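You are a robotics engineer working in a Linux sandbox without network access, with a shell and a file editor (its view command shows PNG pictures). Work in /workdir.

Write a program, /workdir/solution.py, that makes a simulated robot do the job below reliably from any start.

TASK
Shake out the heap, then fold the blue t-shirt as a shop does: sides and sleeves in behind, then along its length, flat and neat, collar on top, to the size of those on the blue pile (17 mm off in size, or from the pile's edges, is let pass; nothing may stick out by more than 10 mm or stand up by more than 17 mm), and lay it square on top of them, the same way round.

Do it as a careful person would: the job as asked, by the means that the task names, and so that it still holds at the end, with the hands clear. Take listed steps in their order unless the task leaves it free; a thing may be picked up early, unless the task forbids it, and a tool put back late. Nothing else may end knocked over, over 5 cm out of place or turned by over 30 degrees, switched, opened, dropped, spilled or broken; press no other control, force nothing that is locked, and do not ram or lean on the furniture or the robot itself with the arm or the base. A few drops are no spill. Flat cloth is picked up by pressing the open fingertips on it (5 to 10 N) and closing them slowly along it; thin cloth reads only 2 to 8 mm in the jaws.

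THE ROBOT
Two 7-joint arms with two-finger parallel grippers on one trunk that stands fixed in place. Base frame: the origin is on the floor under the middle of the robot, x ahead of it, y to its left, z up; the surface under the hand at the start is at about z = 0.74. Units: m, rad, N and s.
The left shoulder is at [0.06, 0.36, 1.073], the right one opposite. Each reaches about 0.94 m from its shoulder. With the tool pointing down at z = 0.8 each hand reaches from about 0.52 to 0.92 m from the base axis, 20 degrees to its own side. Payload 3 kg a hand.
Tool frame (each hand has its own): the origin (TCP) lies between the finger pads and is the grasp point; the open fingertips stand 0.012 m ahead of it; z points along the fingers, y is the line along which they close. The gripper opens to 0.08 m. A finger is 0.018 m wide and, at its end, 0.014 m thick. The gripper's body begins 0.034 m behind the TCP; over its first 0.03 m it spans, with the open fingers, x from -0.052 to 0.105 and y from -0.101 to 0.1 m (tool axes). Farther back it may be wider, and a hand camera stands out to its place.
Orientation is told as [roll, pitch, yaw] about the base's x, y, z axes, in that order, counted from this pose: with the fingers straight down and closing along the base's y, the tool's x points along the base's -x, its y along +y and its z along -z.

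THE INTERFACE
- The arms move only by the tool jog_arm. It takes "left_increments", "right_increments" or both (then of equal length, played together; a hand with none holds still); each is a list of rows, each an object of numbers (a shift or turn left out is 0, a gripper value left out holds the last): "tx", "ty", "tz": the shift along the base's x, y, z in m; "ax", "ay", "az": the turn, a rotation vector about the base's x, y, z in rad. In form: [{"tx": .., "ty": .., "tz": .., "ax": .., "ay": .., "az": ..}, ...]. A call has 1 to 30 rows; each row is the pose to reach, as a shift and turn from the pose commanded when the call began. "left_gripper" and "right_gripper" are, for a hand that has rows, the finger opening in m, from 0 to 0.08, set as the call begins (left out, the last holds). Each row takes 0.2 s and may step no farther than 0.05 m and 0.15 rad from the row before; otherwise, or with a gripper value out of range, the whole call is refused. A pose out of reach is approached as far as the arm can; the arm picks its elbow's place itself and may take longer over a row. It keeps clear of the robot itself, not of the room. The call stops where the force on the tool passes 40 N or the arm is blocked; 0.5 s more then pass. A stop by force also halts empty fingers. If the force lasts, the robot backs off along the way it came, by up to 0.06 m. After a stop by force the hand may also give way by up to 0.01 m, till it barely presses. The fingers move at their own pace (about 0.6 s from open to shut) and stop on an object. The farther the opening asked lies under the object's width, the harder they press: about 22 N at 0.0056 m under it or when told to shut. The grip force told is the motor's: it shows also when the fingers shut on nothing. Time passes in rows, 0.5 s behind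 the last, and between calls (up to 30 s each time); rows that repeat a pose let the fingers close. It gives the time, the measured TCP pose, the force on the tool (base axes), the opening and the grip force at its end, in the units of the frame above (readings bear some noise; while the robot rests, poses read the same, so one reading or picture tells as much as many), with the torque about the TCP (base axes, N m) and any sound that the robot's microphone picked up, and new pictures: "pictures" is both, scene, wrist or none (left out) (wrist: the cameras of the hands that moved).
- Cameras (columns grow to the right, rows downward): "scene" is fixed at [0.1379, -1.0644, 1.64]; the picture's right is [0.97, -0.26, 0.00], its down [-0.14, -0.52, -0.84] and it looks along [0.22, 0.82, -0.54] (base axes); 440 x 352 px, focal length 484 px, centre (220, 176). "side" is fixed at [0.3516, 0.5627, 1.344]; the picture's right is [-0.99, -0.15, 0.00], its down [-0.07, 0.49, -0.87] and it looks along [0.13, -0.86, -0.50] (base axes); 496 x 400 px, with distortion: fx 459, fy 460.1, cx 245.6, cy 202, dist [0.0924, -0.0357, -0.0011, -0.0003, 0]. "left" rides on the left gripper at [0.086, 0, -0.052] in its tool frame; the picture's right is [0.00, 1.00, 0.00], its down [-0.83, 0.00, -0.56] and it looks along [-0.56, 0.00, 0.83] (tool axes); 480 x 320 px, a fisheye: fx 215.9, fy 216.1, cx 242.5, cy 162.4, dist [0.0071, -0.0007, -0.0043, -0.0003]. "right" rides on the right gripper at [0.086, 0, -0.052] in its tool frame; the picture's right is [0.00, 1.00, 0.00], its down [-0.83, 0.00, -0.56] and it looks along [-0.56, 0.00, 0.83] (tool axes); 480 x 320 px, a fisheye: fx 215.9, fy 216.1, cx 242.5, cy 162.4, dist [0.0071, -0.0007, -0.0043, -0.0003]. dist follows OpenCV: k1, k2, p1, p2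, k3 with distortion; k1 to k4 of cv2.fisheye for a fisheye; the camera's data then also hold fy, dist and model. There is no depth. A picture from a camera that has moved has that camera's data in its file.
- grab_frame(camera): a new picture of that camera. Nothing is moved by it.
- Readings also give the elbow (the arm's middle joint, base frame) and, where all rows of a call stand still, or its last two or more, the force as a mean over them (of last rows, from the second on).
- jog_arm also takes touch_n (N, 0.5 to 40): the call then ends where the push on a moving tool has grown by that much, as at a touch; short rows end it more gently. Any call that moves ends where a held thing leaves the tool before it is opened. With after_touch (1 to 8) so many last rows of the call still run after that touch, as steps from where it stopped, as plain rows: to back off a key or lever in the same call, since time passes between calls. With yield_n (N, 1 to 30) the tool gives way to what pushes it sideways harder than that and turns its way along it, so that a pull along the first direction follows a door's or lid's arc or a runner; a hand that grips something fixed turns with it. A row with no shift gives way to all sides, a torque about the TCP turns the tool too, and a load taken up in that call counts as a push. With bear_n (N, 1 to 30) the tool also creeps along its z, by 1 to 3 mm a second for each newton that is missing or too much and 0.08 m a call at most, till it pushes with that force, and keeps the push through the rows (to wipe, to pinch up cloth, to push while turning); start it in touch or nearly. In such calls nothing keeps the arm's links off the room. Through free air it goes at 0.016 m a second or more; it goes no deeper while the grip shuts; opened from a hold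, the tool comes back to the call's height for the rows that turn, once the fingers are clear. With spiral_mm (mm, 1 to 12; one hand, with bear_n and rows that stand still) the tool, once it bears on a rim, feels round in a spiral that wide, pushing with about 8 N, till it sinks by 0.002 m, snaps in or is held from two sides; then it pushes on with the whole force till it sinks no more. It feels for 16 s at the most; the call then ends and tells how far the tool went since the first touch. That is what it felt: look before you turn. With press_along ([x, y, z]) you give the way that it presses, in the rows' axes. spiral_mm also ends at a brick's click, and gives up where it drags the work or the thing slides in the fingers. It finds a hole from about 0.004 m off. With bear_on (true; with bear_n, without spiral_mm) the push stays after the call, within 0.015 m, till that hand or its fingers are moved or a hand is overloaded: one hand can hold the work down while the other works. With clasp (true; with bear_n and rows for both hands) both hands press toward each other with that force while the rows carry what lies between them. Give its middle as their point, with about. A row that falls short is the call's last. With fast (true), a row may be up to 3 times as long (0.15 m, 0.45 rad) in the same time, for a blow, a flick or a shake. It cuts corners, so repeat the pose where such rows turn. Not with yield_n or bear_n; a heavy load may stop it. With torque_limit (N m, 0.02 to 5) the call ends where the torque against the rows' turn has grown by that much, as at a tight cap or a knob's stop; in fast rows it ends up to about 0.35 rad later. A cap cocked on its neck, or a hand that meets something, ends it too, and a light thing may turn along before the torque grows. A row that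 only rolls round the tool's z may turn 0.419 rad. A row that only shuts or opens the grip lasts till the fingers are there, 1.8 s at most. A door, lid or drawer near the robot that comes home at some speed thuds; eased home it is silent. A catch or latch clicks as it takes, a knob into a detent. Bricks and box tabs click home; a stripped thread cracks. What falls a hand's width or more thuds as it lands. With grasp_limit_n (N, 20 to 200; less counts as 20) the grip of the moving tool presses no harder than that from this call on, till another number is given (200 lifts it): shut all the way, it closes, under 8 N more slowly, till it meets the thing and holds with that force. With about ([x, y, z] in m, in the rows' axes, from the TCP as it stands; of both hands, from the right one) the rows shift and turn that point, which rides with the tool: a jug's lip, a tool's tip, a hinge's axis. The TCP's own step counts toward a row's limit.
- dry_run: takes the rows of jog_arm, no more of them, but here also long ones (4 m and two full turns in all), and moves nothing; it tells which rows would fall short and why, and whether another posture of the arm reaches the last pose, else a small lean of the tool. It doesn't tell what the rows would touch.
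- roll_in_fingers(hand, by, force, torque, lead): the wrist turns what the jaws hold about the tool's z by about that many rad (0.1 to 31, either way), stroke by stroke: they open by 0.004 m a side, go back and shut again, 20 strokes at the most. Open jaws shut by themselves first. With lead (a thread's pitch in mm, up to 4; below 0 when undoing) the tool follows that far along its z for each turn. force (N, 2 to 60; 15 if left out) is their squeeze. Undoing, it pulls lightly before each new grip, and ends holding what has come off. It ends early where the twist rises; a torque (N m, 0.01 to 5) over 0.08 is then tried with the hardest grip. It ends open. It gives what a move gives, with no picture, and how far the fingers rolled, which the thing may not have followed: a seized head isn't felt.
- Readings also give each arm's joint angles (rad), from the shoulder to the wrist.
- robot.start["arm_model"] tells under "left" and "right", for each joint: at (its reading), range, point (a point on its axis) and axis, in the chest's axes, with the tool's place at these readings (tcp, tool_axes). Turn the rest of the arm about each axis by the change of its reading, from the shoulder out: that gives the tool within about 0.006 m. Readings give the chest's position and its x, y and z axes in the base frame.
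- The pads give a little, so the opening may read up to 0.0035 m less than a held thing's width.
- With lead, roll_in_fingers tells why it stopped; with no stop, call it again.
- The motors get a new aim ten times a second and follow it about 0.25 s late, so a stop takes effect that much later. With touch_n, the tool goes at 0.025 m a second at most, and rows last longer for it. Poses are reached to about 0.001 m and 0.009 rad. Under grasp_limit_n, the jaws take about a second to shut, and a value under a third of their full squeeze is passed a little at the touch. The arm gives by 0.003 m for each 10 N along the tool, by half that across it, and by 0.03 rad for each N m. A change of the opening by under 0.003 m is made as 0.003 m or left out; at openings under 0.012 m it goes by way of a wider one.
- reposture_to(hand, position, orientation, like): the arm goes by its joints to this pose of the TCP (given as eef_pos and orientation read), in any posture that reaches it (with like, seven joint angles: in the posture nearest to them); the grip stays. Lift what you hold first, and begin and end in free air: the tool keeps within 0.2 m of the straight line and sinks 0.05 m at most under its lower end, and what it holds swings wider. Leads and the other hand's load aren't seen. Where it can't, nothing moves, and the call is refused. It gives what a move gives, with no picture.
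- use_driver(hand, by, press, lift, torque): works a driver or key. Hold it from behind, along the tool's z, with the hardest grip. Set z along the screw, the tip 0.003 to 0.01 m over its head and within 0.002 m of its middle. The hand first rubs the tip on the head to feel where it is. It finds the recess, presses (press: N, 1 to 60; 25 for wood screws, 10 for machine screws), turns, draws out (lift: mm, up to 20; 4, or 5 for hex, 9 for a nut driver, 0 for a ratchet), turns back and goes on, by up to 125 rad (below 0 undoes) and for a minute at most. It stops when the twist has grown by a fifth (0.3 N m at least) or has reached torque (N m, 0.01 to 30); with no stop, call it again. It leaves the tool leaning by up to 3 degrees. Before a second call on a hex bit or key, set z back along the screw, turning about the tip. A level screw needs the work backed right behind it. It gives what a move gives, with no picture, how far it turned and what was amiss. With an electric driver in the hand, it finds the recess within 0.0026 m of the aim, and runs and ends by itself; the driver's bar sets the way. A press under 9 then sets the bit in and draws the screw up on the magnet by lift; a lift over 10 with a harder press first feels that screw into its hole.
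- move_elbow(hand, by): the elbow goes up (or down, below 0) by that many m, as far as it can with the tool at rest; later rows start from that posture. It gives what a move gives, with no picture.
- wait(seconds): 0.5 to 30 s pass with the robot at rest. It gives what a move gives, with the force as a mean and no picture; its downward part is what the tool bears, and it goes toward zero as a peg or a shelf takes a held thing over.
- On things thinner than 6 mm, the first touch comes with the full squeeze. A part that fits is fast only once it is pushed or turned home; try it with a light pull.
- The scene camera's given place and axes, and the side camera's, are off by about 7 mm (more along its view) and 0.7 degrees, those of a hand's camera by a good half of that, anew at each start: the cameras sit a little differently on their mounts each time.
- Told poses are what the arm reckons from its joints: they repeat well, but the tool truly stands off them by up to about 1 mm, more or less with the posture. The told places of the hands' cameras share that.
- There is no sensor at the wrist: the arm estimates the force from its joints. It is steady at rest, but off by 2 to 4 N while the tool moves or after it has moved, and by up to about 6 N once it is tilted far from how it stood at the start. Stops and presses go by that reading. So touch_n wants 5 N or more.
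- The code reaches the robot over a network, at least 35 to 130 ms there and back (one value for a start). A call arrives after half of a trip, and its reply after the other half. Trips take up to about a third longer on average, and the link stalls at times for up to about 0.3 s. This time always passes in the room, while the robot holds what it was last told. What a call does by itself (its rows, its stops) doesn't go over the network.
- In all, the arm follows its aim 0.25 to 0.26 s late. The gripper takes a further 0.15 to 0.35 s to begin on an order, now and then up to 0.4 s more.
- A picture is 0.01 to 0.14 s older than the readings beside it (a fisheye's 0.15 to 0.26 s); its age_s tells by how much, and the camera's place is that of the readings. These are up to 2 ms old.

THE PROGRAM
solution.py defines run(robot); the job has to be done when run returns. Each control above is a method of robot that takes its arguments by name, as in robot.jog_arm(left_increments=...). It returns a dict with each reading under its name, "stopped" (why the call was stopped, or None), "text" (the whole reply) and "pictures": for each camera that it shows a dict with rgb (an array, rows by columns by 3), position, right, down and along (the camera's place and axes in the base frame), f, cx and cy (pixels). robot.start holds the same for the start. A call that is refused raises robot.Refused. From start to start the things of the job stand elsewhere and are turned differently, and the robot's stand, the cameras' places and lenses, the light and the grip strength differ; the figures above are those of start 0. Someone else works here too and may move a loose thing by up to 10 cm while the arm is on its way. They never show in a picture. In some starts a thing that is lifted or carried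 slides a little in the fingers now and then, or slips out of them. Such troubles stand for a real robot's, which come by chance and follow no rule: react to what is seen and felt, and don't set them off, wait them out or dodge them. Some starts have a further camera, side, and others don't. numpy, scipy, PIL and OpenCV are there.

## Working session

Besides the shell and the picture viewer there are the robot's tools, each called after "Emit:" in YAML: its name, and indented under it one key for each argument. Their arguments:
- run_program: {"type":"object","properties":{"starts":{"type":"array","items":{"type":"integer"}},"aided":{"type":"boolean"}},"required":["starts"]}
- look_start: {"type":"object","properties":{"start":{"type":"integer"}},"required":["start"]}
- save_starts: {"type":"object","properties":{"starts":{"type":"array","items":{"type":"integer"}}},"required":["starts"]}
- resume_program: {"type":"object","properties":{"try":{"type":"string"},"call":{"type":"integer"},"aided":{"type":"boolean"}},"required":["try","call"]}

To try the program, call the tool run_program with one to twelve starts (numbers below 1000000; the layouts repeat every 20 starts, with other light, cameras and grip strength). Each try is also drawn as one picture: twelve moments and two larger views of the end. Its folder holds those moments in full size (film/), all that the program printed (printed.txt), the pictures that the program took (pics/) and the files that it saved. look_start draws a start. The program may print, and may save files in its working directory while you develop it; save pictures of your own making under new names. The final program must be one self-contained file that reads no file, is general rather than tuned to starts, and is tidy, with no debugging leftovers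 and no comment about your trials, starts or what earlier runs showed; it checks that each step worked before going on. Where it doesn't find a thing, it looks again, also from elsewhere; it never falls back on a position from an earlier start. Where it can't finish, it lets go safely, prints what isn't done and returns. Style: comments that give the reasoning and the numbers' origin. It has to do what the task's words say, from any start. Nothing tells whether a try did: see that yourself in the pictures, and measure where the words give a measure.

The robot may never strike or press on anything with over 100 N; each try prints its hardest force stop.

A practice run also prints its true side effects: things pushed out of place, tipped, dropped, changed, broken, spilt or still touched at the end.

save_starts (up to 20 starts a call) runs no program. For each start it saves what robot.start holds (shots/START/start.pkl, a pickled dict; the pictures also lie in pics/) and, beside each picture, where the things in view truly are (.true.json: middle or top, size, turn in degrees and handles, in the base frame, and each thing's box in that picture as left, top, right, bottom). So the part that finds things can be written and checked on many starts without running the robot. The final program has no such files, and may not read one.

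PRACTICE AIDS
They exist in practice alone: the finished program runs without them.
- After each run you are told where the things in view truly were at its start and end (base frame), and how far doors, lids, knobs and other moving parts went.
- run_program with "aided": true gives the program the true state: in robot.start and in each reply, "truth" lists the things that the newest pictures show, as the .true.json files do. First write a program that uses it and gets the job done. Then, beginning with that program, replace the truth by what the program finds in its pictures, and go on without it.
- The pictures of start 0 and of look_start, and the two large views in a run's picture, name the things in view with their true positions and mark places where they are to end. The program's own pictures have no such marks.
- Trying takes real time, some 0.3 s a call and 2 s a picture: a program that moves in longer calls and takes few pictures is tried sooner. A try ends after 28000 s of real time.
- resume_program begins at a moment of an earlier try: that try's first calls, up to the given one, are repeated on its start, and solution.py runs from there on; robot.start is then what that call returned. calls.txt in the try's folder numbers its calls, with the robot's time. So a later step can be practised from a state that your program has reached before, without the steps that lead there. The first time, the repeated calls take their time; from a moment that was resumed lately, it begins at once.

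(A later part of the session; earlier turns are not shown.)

View /workdir/view/m.png

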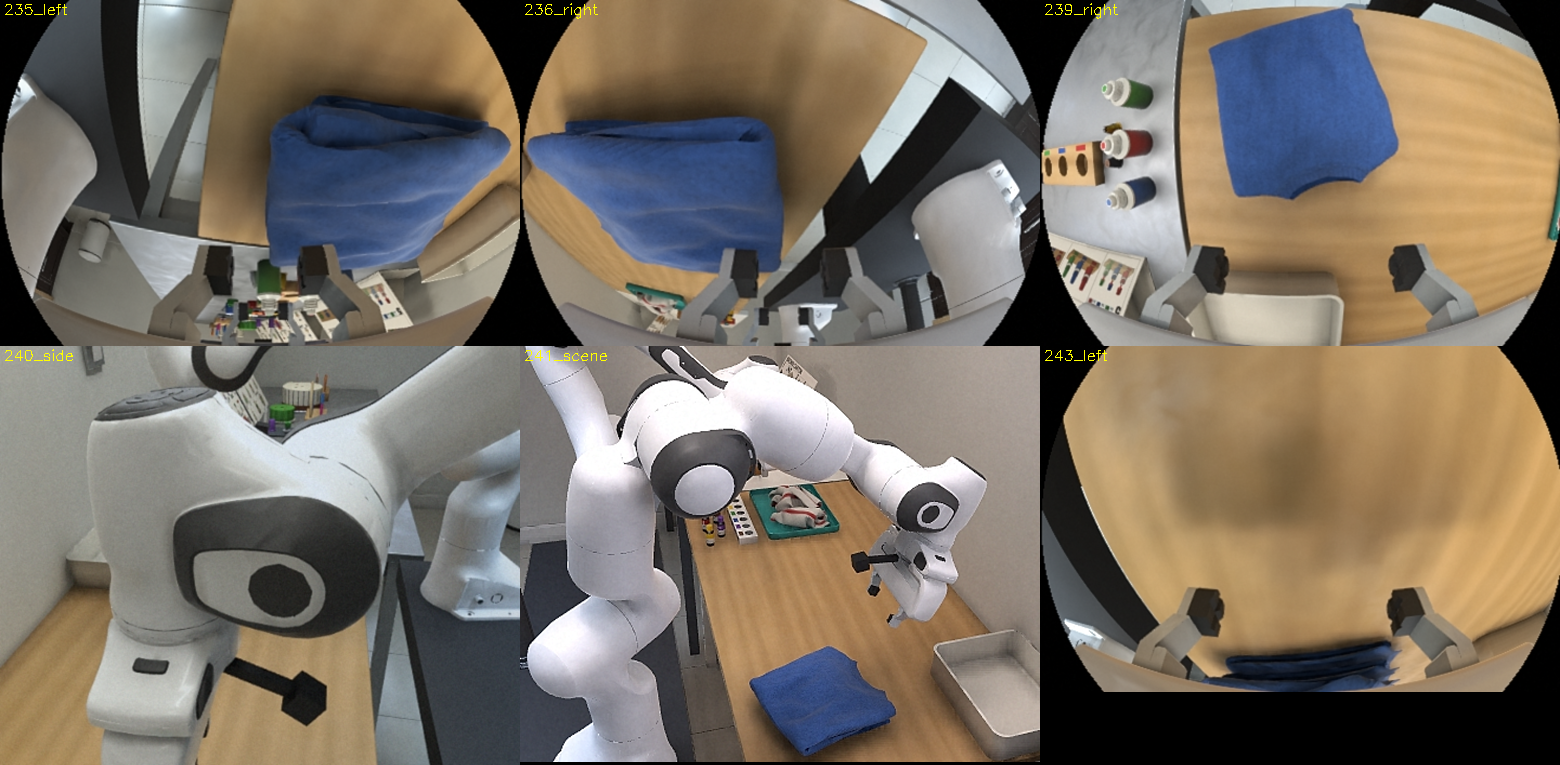

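```bash
cd /workdir; ls; ls dev runs; cat dev/lib1.py
```

```text
dev
pics
runs
shots
solution.py
start0
view
dev:
e1.py
e10.py
e11.py
e12.py
e13.py
e14.py
e15.py
e2.py
e3.py
e4.py
e5.py
e6.py
e7.py
e8.py
e9.py
kin.py
last.py
lg.sh
lib0.py
lib1.py
mont.py
show.py
vis.py

runs:
002_start3
003_start0
004_start0
004_start1
004_start3
004_start5
005_start0
006_start0
007_start0
008_start0
009_start0
010_start0
011_start0
012_start0
013_start0
014_start0
015_start0
016_start0
017_start0
018_start0
import time, json, pickle
import numpy as np, cv2
from scipy.spatial.transform import Rotation as Rot

R0 = np.diag([-1.0, 1.0, -1.0])
def ori(roll=0, pitch=0, yaw=0):
    return Rot.from_euler('xyz', [roll, pitch, yaw]).as_matrix() @ R0
def frame(z, x):
    z = np.array(z, float); z /= np.linalg.norm(z)
    x = np.array(x, float); x = x - z * (x @ z); x /= np.linalg.norm(x)
    return np.column_stack([x, np.cross(z, x), z])
CAM_P = np.array([0.086, 0, -0.052]); CAM_A = np.array([-0.5615, 0, 0.8274]); CAM_D = np.array([-0.8274, 0, -0.5615])
def cam_pose(pos, along, down):
    a = np.array(along, float); a /= np.linalg.norm(a)
    d = np.array(down, float); d = d - a * (d @ a); d /= np.linalg.norm(d)
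    W = np.column_stack([np.cross(d, a), d, a]); T = np.column_stack([np.cross(CAM_D, CAM_A), CAM_D, CAM_A])
    R = W @ T.T
    R = Rot.from_matrix(R).as_matrix()
    return np.array(pos) - R @ CAM_P, R

LOG = open('log.txt', 'w')
def log(*a, **k): print(*a, file=LOG, flush=True)
class Bot:
    def __init__(s, robot):
        s.r = robot; s.last = dict(robot.start); s.t0 = time.time(); s.n = 0; s.k = 0
    def pos(s, h): return np.array(s.last[h + '_eef_pos'])
    def rot(s, h): return ori(*s.last[h + '_orientation'])
    def note(s, res, tag=''):
        s.last.update(res); s.n += 1
        log(f"[{s.n}] {tag} t={res.get('time')} real={time.time()-s.t0:.0f} stop={res.get('stopped')}",
              *[f"{h[0]}:{s.last[h+'_eef_pos']} w={s.last[h+'_width']} g={s.last[h+'_finger_force']} F={s.last[h+'_contact_force']}" for h in ('left', 'right')], flush=True)
        extra = [l for l in res['text'].split('\n') if not l.startswith(('time', 'left_', 'right_', 'chest', 'pictures', 'truth', 'left joints', 'right joints', 'stops so'))]
        if extra: log('      TEXT', extra)
        log('      Q', s.last['left_joint angles'], s.last['right_joint angles'], s.last['left_elbow'], s.last['right_elbow'])
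        return res
    def truth(s):
        t = s.last.get('truth')
        if t:
            for o in (t['things'] if isinstance(t, dict) else t):
                if o['name'] == 'blue t-shirt':
                    log('   TRUTH', {k: v for k, v in o.items() if k not in ('name', 'box')}); return o
    def rows(s, h, poses):
        p0, r0 = s.pos(h), s.rot(h); out = []
        for p, R in poses:
            d = p - p0; v = Rot.from_matrix(R @ r0.T).as_rotvec()
            out.append(dict(zip(('tx', 'ty', 'tz', 'ax', 'ay', 'az'), map(float, [*d, *v]))))
        return out
    def play(s, paths, grip=None, tag='', **kw):
        n = len(next(iter(paths.values())))
        for i in range(0, n, 30):
            a = {h + '_increments': s.rows(h, P[i:i + 30]) for h, P in paths.items()}
            for h, g in (grip or {}).items(): a[h + '_gripper'] = g
            res = s.note(s.r.jog_arm(**a, **kw), tag)
            if res['stopped']: break
        return res
    def move(s, step=0.045, turn=0.13, grip=None, hold=0, tag='', n=1, opts=None, **goals):
        G = {}
        for h, g in goals.items():
            p, R = g if isinstance(g, tuple) else (g, s.rot(h))
            p = np.array(p, float); v = Rot.from_matrix(R @ s.rot(h).T).as_rotvec()
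            G[h] = (p, v); n = max(n, int(np.ceil(np.linalg.norm(p - s.pos(h)) / step)), int(np.ceil(np.linalg.norm(v) / turn)))
        paths = {h: [(s.pos(h) + (p - s.pos(h)) * min(1, (i + 1) / n), Rot.from_rotvec(v * min(1, (i + 1) / n)).as_matrix() @ s.rot(h)) for i in range(n + hold)] for h, (p, v) in G.items()}
        return s.play(paths, grip, tag, **(opts or {}))
    def snap(s, *cams):
        out = {}
        for c in cams:
            res = s.r.grab_frame(camera=c); s.last.update(res); s.n += 1
            out[c] = res['pictures'][c]
        log(f'[{s.n}] snap', cams, f"t={s.last['time']} real={time.time()-s.t0:.0f}")
        s.truth()
        return out

SIDE = {'left': 1, 'right': -1}
def level(h, cam_up=False):
    return frame([0, -SIDE[h], 0], [0, 0, 1 if cam_up else -1])
def shake(b, hands, amp=(0, 0, -0.08), n=3):
    P = {h: [(b.pos(h) + np.array(amp), b.rot(h)), (b.pos(h), b.rot(h))] * n + [(b.pos(h), b.rot(h))] for h in hands}
    b.play(P, fast=True, tag='shake')
def look(b, h, x, y, z=1.15, tilt=0.15):
    return cam_pose([x, y, z], [tilt, 0, -1], [1, 0, 0])
TABLE = 0.74
def yaw_for(h, d, lo=None):
    """hand yaw whose closing line lies along d"""
    a = np.arctan2(d[1], d[0]) - np.pi / 2
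    mid = -0.6 * SIDE[h] if lo is None else lo
    return (a - mid + np.pi / 2) % np.pi - np.pi / 2 + mid
def pinch(b, G, opening=0.04, force=7, z=TABLE):
    b.move(**{h: ([p[0], p[1], z + 0.07], ori(0, 0, a)) for h, (p, a) in G.items()}, grip={h: opening for h in G})
    b.move(**{h: ([p[0], p[1], z + 0.019], ori(0, 0, a)) for h, (p, a) in G.items()}, step=0.03)
    b.move(**{h: b.pos(h) for h in G}, hold=2, opts=dict(bear_n=force), tag='bear')
    b.snap(*G)
    b.move(**{h: b.pos(h) for h in G}, hold=2, grip={h: 0 for h in G}, opts=dict(bear_n=force, grasp_limit_n=60), tag='shut')
    b.snap(*G)
def unit(v): v = np.array(v, float); return v / np.linalg.norm(v)
def pinch(b, G, opening=0.04, force=7, z=TABLE, above=0.019, snap=True):
    R = {h: (a if np.ndim(a) else ori(0, 0, a)) for h, (p, a) in G.items()}
    b.move(**{h: ([p[0], p[1], z + 0.09], R[h]) for h, (p, a) in G.items()}, grip={h: opening[h] if isinstance(opening, dict) else opening for h in G})
    b.move(**{h: ([p[0], p[1], z + above], R[h]) for h, (p, a) in G.items()}, step=0.03)
    b.move(**{h: b.pos(h) for h in G}, hold=2, opts=dict(bear_n=force), tag='bear')
    if snap: b.snap(*G)
    b.move(**{h: b.pos(h) for h in G}, grip={h: 0 for h in G}, opts=dict(bear_n=force, grasp_limit_n=60), tag='shut')
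def release(b, hands, w=0.03, up=0.08):
    b.move(**{h: b.pos(h) for h in hands}, grip={h: w for h in hands})
    b.move(**{h: b.pos(h) + [0, 0, up] for h in hands}, step=0.03)
def view(b, x=0.5, y=0.07, z=1.2):
    b.move(left=look(b, 'left', x, y, z), right=([0.5, -0.3, 1.0], ori()), grip={'left': 0.08})
    b.snap('left', 'side'); return b.truth()

def reset(b, h):
    p = b.pos(h); az = np.arctan2(p[1] - 0.36 * SIDE[h], p[0] - 0.06) * -SIDE[h]
    q = list(b.last[h + '_joint angles'])
    yaw = b.last[h + '_orientation'][2] * -SIDE[h]
    like = [float(az), 0.1, 0.0, 1.7, 0.0, 1.6, float(az - yaw)]
    try: b.note(b.r.reposture_to(hand=h, position=b.last[h + '_eef_pos'], orientation=b.last[h + '_orientation'], like=like), 'reset')
    except b.r.Refused as e: log('REFUSED', e)
def view(b, x=0.5, y=0.07, z=1.22):
    b.move(left=look(b, 'left', x, y + 0.15, z), right=look(b, 'right', x, y - 0.15, z), grip={'left': 0.08, 'right': 0.08}, step=0.1, turn=0.3, opts=dict(fast=True))
    reset(b, 'left'); reset(b, 'right')
    b.snap('left', 'right', 'side'); return b.truth()
def arc(b, ends, rise, n=16):
    P = {}
    for h, end in ends.items():
        p = b.pos(h); end = np.array(end)
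        P[h] = [(p + (end - p) * (1 - np.cos(t)) / 2 + [0, 0, rise * np.linalg.norm(end - p) / 2 * np.sin(t)], b.rot(h)) for t in np.linspace(0, np.pi, n)[1:]]
    b.play(P, tag='arc')
def sweep(b, d, w=0.02):
    b.move(**{h: b.pos(h) for h in SIDE}, grip={h: w for h in SIDE})
    b.snap('left', 'right')
    b.move(**{h: b.pos(h) + d for h in SIDE}, step=0.012)
    b.snap('left', 'right')
    b.move(**{h: b.pos(h) + [0, 0, 0.08] for h in SIDE})

def reset(b, h):
    p = b.pos(h); az = np.arctan2(p[1] - 0.36 * SIDE[h], p[0] - 0.06) * -SIDE[h]
    yaw = b.last[h + '_orientation'][2] * -SIDE[h]
    like = [float(az), 0.1, 0.0, 1.7, 0.0, 1.6, float(az - yaw)]
    try: b.note(b.r.reposture_to(hand=h, position=b.last[h + '_eef_pos'], orientation=b.last[h + '_orientation'], like=like), 'reset')
    except b.r.Refused as e: log('REFUSED', e)
def view(b, x=0.55, y=0.07, z=1.22):
    b.move(left=look(b, 'left', x, y + 0.15, z), right=look(b, 'right', x, y - 0.15, z), grip={'left': 0.08, 'right': 0.08}, step=0.1, turn=0.3, opts=dict(fast=True))
    reset(b, 'left'); reset(b, 'right')
    b.snap('left', 'right', 'side'); return b.truth()
def arc(b, ends, rise, n=16):
    P = {}
    for h, end in ends.items():
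        p = b.pos(h); end = np.array(end)
        P[h] = [(p + (end - p) * (1 - np.cos(t)) / 2 + [0, 0, rise * np.linalg.norm(end - p) / 2 * np.sin(t)], b.rot(h)) for t in np.linspace(0, np.pi, n)[1:]]
    b.play(P, tag='arc')
def sweep(b, d, w=0.03, lift=0.008, up=0.05):
    b.move(**{h: b.pos(h) for h in SIDE}, grip={h: w for h in SIDE})
    b.play({h: [(b.pos(h) + np.array(d) * t + [0, 0, lift * min(1, 4 * t)], b.rot(h)) for t in np.linspace(0, 1, 5)[1:]] + [(b.pos(h) + d + [0, 0, up * t], b.rot(h)) for t in (0.5, 1)] for h in SIDE})
def sidefold(b, at, s, sleeve):
    far, near = ('left', 'right') if s > 0 else ('right', 'left')
    b.move(**{far: ([0.55, 0.38 * s, 1.0], ori()), near: ([0.45, 0, 0.9], ori())}, step=0.1, turn=0.3, opts=dict(fast=True))
    b.move(**{near: ([*sleeve[:2], 0.80], ori(0, 0, 0.15 * s))}, grip={near: 0.03})
    p = at(0.148 * s, 0.016, 0)
    b.move(**{far: ([0.72, 0.3 * s, 0.95], ori())}, grip={far: 0.03})
    b.move(**{far: ([p[0], p[1], 0.85], ori())})
    b.move(**{far: [p[0], p[1], 0.759], near: [*sleeve[:2], 0.759]}, step=0.03)
    b.move(**{h: b.pos(h) for h in SIDE}, hold=2, opts=dict(bear_n=7), tag='bear')
    b.move(**{h: b.pos(h) for h in SIDE}, grip={h: 0 for h in SIDE}, opts=dict(bear_n=7, grasp_limit_n=60), tag='shut')
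    arc(b, {far: at(0.047 * s, 0.016, 0.026), near: at(-0.003 * s, 0.303, 0.03)}, 0.6)
    sweep(b, (at(-0.03 * s, 0, 0) - at(0, 0, 0)))
    b.move(**{far: ([0.65, 0.3 * s, 1.0], ori())})
    b.move(**{near: ([0.5, -0.1 * s, 1.0], ori())})

def leaned(h, p, yaw=0.0, out=0.0):
    d = np.array(p[:2]) - [0.06, 0.36 * SIDE[h]]; r = np.linalg.norm(d); d /= r
    t = np.radians(np.interp(r, [0.765, 0.80, 0.84, 0.865, 0.885], [0, 10, 20, 30, 40]))
    R = ori(0, 0, yaw)
    R = Rot.from_rotvec(np.cross([0, 0, 1], [R[0, 0], R[1, 0], 0]) * out).as_matrix() @ R
    return Rot.from_rotvec(np.array([d[1], -d[0], 0]) * t).as_matrix() @ R
def curve(b, f, n, **kw):
    P = {h: [f(h, t) for t in np.linspace(0, 1, n + 1)[1:]] for h in SIDE}
    return b.play(P, **kw)
def yawof(b, h): return b.last[h + '_orientation'][2]
def arc(b, ends, rise, n=16, out=0.0):
    p0 = {h: b.pos(h) for h in SIDE}; yaw = {h: yawof(b, h) for h in SIDE}
    def f(h, t):
        a = np.pi * t; d = np.array(ends[h]) - p0[h]
        p = p0[h] + d * (1 - np.cos(a)) / 2 + [0, 0, rise * np.linalg.norm(d) / 2 * np.sin(a)]
        return p, leaned(h, p, yaw[h], out * min(1, 2 * t))
    curve(b, f, n, tag='arc')
def sidefold(b, at, s, sleeve):
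    far, near = ('left', 'right') if s > 0 else ('right', 'left')
    b.move(**{far: ([0.55, 0.38 * s, 1.0], ori()), near: ([0.45, 0, 0.9], ori())}, step=0.1, turn=0.3, opts=dict(fast=True))
    b.move(**{near: ([*sleeve[:2], 0.80], ori(0, 0, 0.15 * s))}, grip={near: 0.03})
    p = at(0.148 * s, 0.016, 0)
    b.move(**{far: ([0.72, 0.3 * s, 0.95], ori())}, grip={far: 0.03})
    b.move(**{far: ([p[0], p[1], 0.85], ori())})
    b.move(**{far: [p[0], p[1], 0.759], near: [*sleeve[:2], 0.759]}, step=0.03)
    b.move(**{h: b.pos(h) for h in SIDE}, hold=2, opts=dict(bear_n=7), tag='bear')
    b.move(**{h: b.pos(h) for h in SIDE}, grip={h: 0 for h in SIDE}, opts=dict(bear_n=7, grasp_limit_n=60), tag='shut')
    arc(b, {far: at(0.058 * s, 0.016, 0.026), near: at(-0.003 * s, 0.303, 0.034)}, 0.6)
    sweep(b, (at(-0.03 * s, 0, 0) - at(0, 0, 0)))
    b.move(**{far: b.pos(far) + [-0.03, 0, 0.08]})
    b.move(**{far: ([0.65, 0.3 * s, 1.0], ori())})
    b.move(**{near: ([0.5, -0.1 * s, 1.0], ori())})
def sweep(b, d, w=0.03, lift=0.008, up=0.05):
    b.move(**{h: b.pos(h) for h in SIDE}, grip={h: w for h in SIDE})
    b.play({h: [(b.pos(h) + np.array(d) * t + [0, 0, lift * min(1, 4 * t)], b.rot(h)) for t in np.linspace(0, 1, 5)[1:]] + [(b.pos(h) + d + [0, 0, up * t], b.rot(h)) for t in (0.5, 1)] for h in SIDE})

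def curve(b, f, n, hands=SIDE, **kw):
    P = {h: [f(h, t) for t in np.linspace(0, 1, n + 1)[1:]] for h in hands}
    return b.play(P, **kw)
def arc(b, ends, rise, n=16, out=0.0):
    p0 = {h: b.pos(h) for h in ends}; yaw = {h: yawof(b, h) for h in ends}
    def f(h, t):
        a = np.pi * t; d = np.array(ends[h]) - p0[h]
        p = p0[h] + d * (1 - np.cos(a)) / 2 + [0, 0, rise * np.linalg.norm(d) / 2 * np.sin(a)]
        return p, leaned(h, p, yaw[h], out * min(1, 2 * t))
    curve(b, f, n, ends, tag='arc')
def sweep(b, d, hands=SIDE, w=0.03, lift=0.008, up=0.05):
    b.move(**{h: b.pos(h) for h in hands}, grip={h: w for h in hands})
    b.play({h: [(b.pos(h) + np.array(d) * t + [0, 0, lift * min(1, 4 * t)], b.rot(h)) for t in np.linspace(0, 1, 5)[1:]] + [(b.pos(h) + d + [0, 0, up * t], b.rot(h)) for t in (0.5, 1)] for h in hands})
def shirt_frame(o):
    A, B = np.array(o['own_corners'][0][:2]), np.array(o['own_corners'][1][:2]); N = np.array(o['neck'][:2])
    O = (A + B) / 2; v = unit(N - O); return O, v, np.array([v[1], -v[0]])
def peek(b, h, x=0.52, y=0.07, z=1.2):
    o = 'left' if h == 'right' else 'right'
    b.move(**{h: look(b, h, x, y + 0.05 * SIDE[h], z), o: ([0.45, 0.36 * SIDE[o], 1.0], ori())}, grip={h: 0.08}, step=0.1, turn=0.3, opts=dict(fast=True))
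    b.snap(h, 'side'); return b.truth()

def pile_views(b, C):
    b.move(right=look(b, 'right', C[0] + 0.04, C[1], 1.08), left=([0.45, 0.3, 1.0], ori()), grip={'right': 0.08}, step=0.1, turn=0.3, opts=dict(fast=True))
    b.snap('right', 'side', 'scene')
    b.move(left=cam_pose([C[0], C[1] + 0.3, 0.87], [0, -1, -0.25], [0, 0, 1]), right=([0.45, -0.5, 1.1], ori()), grip={'left': 0.08}, step=0.1, turn=0.3, opts=dict(fast=True)) if 0 else None
```

```bash
cd /workdir; cat dev/vis.py dev/show.py dev/lg.sh dev/last.py dev/kin.py; for f in e13 e14 e15; do echo "#### $f"; cat dev/$f.py; done
```

```text
import json, numpy as np, cv2
def load(f):
    c = json.load(open(f[:-4] + '.json')); c = {k: (np.array(v) if isinstance(v, list) else v) for k, v in c.items()}
    c['rgb'] = cv2.imread(f)[:, :, ::-1].copy(); return c
def project(c, P):
    d = np.asarray(P, float) - c['position']; x, y, z = d @ c['right'], d @ c['down'], d @ c['along']
    if c.get('model') == 'fisheye':
        r = np.hypot(x, y) + 1e-12; t = np.arctan2(r, z); k = c['dist']; t2 = t * t
        s = t * (1 + t2 * (k[0] + t2 * (k[1] + t2 * (k[2] + t2 * k[3])))) / r
        u, v = x * s, y * s
    else:
        u, v = x / z, y / z
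        if 'dist' in c:
            k = c['dist']; r2 = u * u + v * v; f = 1 + k[0] * r2 + k[1] * r2 * r2; u, v = u * f, v * f
    return np.stack([c['f'] * u + c['cx'], c.get('fy', c['f']) * v + c['cy']], -1)
def ortho(c, z=0.744, xr=(0.25, 0.92), yr=(-0.55, 0.45), res=0.001, grid=True):
    xs = np.arange(xr[1], xr[0], -res); ys = np.arange(yr[1], yr[0], -res)
    X, Y = np.meshgrid(xs, ys, indexing='ij'); uv = project(c, np.stack([X, Y, np.full_like(X, z)], -1)).astype(np.float32)
    im = cv2.remap(c['rgb'], uv[..., 0], uv[..., 1], cv2.INTER_CUBIC)[:, :, ::-1].copy()
    if grid:
        for x in np.arange(np.ceil(xr[0] * 10) / 10, xr[1], 0.1):
            for y in np.arange(np.ceil(yr[0] * 10) / 10, yr[1], 0.1):
                cv2.drawMarker(im, (int(round((yr[1] - y) / res)), int(round((xr[1] - x) / res))), (0, 255, 255), cv2.MARKER_CROSS, 5)
            cv2.putText(im, '%.1f' % x, (0, int((xr[1] - x) / res)), 0, 0.4, (0, 255, 255))
        for y in np.arange(np.ceil(yr[0] * 10) / 10, yr[1], 0.1): cv2.putText(im, '%.1f' % y, (int((yr[1] - y) / res), 10), 0, 0.4, (0, 255, 255))
    return im
import sys, glob; sys.path.insert(0,'/workdir/dev')
from vis import *; from mont import mont
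# usage: show.py run cols width spec...   spec: NNN (raw) or oNNN (ortho)
d=glob.glob('/workdir/runs/%s*'%sys.argv[1])[0]+'/pics/'
ims=[]; xr=(0.28,0.86); yr=(-0.22,0.36); z=0.744
for s in sys.argv[4:]:
    if s.startswith('r='): v=list(map(float,s[2:].split(','))); xr=v[:2]; yr=v[2:4]; z=v[4] if len(v)>4 else z; continue
    f=glob.glob(d+'%03d_*.png'%int(s.lstrip('o')))[0]
    ims.append(ortho(load(f),z=z,xr=xr,yr=yr) if s[0]=='o' else f)
mont(ims,'/workdir/view/m.png',int(sys.argv[2]),int(sys.argv[3]))
#!/bin/bash
grep -v '^      Q' /workdir/runs/$1*/log.txt | awk '!(/TRUTH/ && $0==p){print} {p=$0}' | sed -e 's/stop=None //' -e "s/'corners'.*'top_z'/top_z/" | cut -c1-${2:-230}
import sys, glob, os, subprocess
# ortho views of all wrist pictures taken from high up, then the side views
import json
d=glob.glob('/workdir/runs/%s*'%sys.argv[1])[0]+'/pics/'
o=[];s=[]
for f in sorted(glob.glob(d+'*.png')):
    n=os.path.basename(f)[:3]
    if 'side' in f: s.append(n)
    elif 'scene' not in f and json.load(open(f[:-4]+'.json'))['position'][2]>1.05: o.append('o'+n)
k=len(o); subprocess.run(['python3','/workdir/dev/show.py',sys.argv[1],str(min(k,3)),'560',sys.argv[2] if len(sys.argv)>2 else 'r=0.24,0.82,-0.22,0.36']+o+s[-k:])
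import numpy as np, pickle
from scipy.spatial.transform import Rotation as Rot
S = pickle.load(open('/workdir/shots/0/start.pkl', 'rb'))
CH = np.array([0, 0, 1.073])
def rodr(a, t):
    K = np.array([[0, -a[2], a[1]], [a[2], 0, -a[0]], [-a[1], a[0], 0]])
    return np.eye(3) + np.sin(t) * K + (1 - np.cos(t)) * K @ K
class Kin:
    def __init__(s, h):
        m = S['arm_model'][h]; s.at = np.array(m['at']); s.rng = np.array(m['range']); s.P = np.array(m['point']) + CH
        s.A = np.array(m['axis']); s.A /= np.linalg.norm(s.A, axis=1)[:, None]; s.tcp = np.array(m['tcp']) + CH; s.T = np.array(m['tool_axes']).T
    def fk(s, q):
        R = np.eye(3); t = np.zeros(3); P = []; A = []
        for i in range(7):
            p = R @ s.P[i] + t; a = R @ s.A[i]; P.append(p); A.append(a)
            Q = rodr(a, q[i] - s.at[i]); R = Q @ R; t = Q @ (t - p) + p
        return R @ s.tcp + t, R @ s.T, np.array(P), np.array(A)
    def ik(s, p, R, q=None, it=60):
        q = s.at.copy() if q is None else q.copy()
        for _ in range(it):
            x, Q, P, A = s.fk(q)
            e = np.r_[p - x, 0.3 * Rot.from_matrix(R @ Q.T).as_rotvec()]
            if np.linalg.norm(e) < 3e-4: break
            J = np.vstack([np.cross(A, x - P).T, 0.3 * A.T])
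            w = np.ones(7)
            for k in range(2):
                dq = w * ((J * w).T @ np.linalg.solve((J * w) @ (J * w).T + 1e-4 * np.eye(6), e))
                dq *= min(1, 0.3 / np.abs(dq).max())
                bad = (q + dq < s.rng[:, 0]) | (q + dq > s.rng[:, 1])
                if not bad.any(): break
                w[bad] = 0.02
            q = np.clip(q + dq, s.rng[:, 0], s.rng[:, 1])
        return q, np.linalg.norm(e)
    def path(s, poses, q=None, verbose=True):
        q = s.at.copy() if q is None else q
        for p, R in poses:
            x, Q, _, _ = s.fk(q); v = Rot.from_matrix(R @ Q.T).as_rotvec(); worst = 0
            for u in np.linspace(0, 1, 13)[1:]:
                q, e = s.ik(x + (np.array(p) - x) * u, Rot.from_rotvec(v * u).as_matrix() @ Q, q, 25); worst = max(worst, e)
            if verbose: print(np.round(p, 2), 'err %.3f/%.3f' % (e, worst), 'q', np.round(q, 2), 'margin %.2f' % np.minimum(q - s.rng[:, 0], s.rng[:, 1] - q).min(), 'elbow', np.round(s.fk(q)[2][3], 2), 'wrist', np.round(s.fk(q)[2][5], 2))
        return q
#### e13
def run(robot):
    b = Bot(robot); H = np.pi / 2
    v = unit([-0.999, 0.03]); u = np.array([v[1], -v[0]]); O = np.array([0.289, 0.094]) - 0.42 * v
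    at = lambda a, c, z: np.r_[O + a * u + c * v, TABLE + z]
    b.move(left=([0.42, 0.22, 0.95], ori(0, 0, -H)), right=([0.42, -0.05, 0.95], ori(0, 0, H)), step=0.1, turn=0.3, opts=dict(fast=True))
    pinch(b, {'left': (at(0.076, 0.385, 0), -H), 'right': (at(-0.076, 0.385, 0), H)}, 0.04, above=0.024, snap=True)
    b.snap('left', 'right')
    p0 = {h: b.pos(h) for h in SIDE}; ends = {'left': at(0.076, 0.022, 0.04), 'right': at(-0.076, 0.022, 0.04)}
    def f(h, t):
        a = np.pi * t; d = ends[h] - p0[h]
        p = p0[h] + d * (1 - np.cos(a)) / 2 + [0, 0, 0.6 * np.linalg.norm(d) / 2 * np.sin(a)]
        return p, leaned(h, p, -SIDE[h] * H, 0.2 * min(1, 2 * t))
    for t0 in (0, 1 / 3, 2 / 3):
        curve(b, lambda h, t: f(h, t0 + t / 3), 8); b.snap('left', 'right', 'scene')
    sweep(b, np.r_[-0.025 * v, 0])
    b.move(left=b.pos('left') + [-0.05, 0.05, 0.1], right=b.pos('right') + [-0.05, -0.05, 0.1])
    peek(b, 'right', x=0.6, z=1.1); b.snap('scene')
#### e14
def run(robot):
    b = Bot(robot); H = np.pi / 2
    b.move(left=([0.54, 0.22, 0.95], ori(0, 0, -H)), right=([0.54, -0.05, 0.95], ori(0, 0, H)), step=0.1, turn=0.3, opts=dict(fast=True))
    pinch(b, {'left': ([0.546, 0.163], leaned('left', [0.5, 0.2], -H, 0.1)), 'right': ([0.541, 0.013], leaned('right', [0.5, 0], H, 0.1))}, 0.04, above=0.026, snap=True)
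    b.snap('left', 'right')
    w = 0.075; p0 = {h: b.pos(h) for h in SIDE}
    curve(b, lambda h, t: (p0[h] + [0.17 * (1 - np.cos(t * H)), 0, 0.30 * np.sin(t * H)], leaned(h, [0.5, 0], -SIDE[h] * H, 0.1 + 0.15 * t)), 14)
    b.snap('left', 'right', 'scene')
    C = np.array([0.438, -0.314]); a = np.radians(15); V = np.array([np.cos(a), np.sin(a)]); U = np.array([-V[1], V[0]])
    on = lambda s, c, z: np.r_[C + s * U + c * V, 0.782 + z]
    R = {h: leaned(h, [0.3, 0], a - SIDE[h] * H, 0.25) for h in SIDE}
    b.move(**{h: (on(SIDE[h] * w, 0.135, 0.27), R[h]) for h in SIDE}, step=0.03, hold=5)
    b.snap('left', 'right', 'side')
    b.move(**{h: on(SIDE[h] * w, -0.095, 0.03) for h in SIDE}, step=0.02)
    b.snap('left', 'right', 'side')
    release(b, SIDE, 0.04)
    pile_views(b, C)
#### e15
def run(robot):
    b = Bot(robot); H = np.pi / 2
    C = np.array([0.438, -0.314]); a = np.radians(15); V = np.array([np.cos(a), np.sin(a)])
    sweep(b, np.r_[-0.035 * V, 0], lift=0.0)
    b.snap('left', 'right')
    b.move(left=b.pos('left') + [0.03, 0.1, 0.1], right=b.pos('right') + [0.05, 0, 0.1])
    pile_views(b, C)
    b.move(left=([0.42, -0.06, 0.80], ori(0, 0, -H)), right=([0.45, -0.45, 1.1], ori()), grip={'left': 0.08})
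    b.snap('left')
    b.move(left=([0.42, 0.0, 0.87], frame([0, -1, -0.25], [0, 0, -1]))) if 0 else None
```

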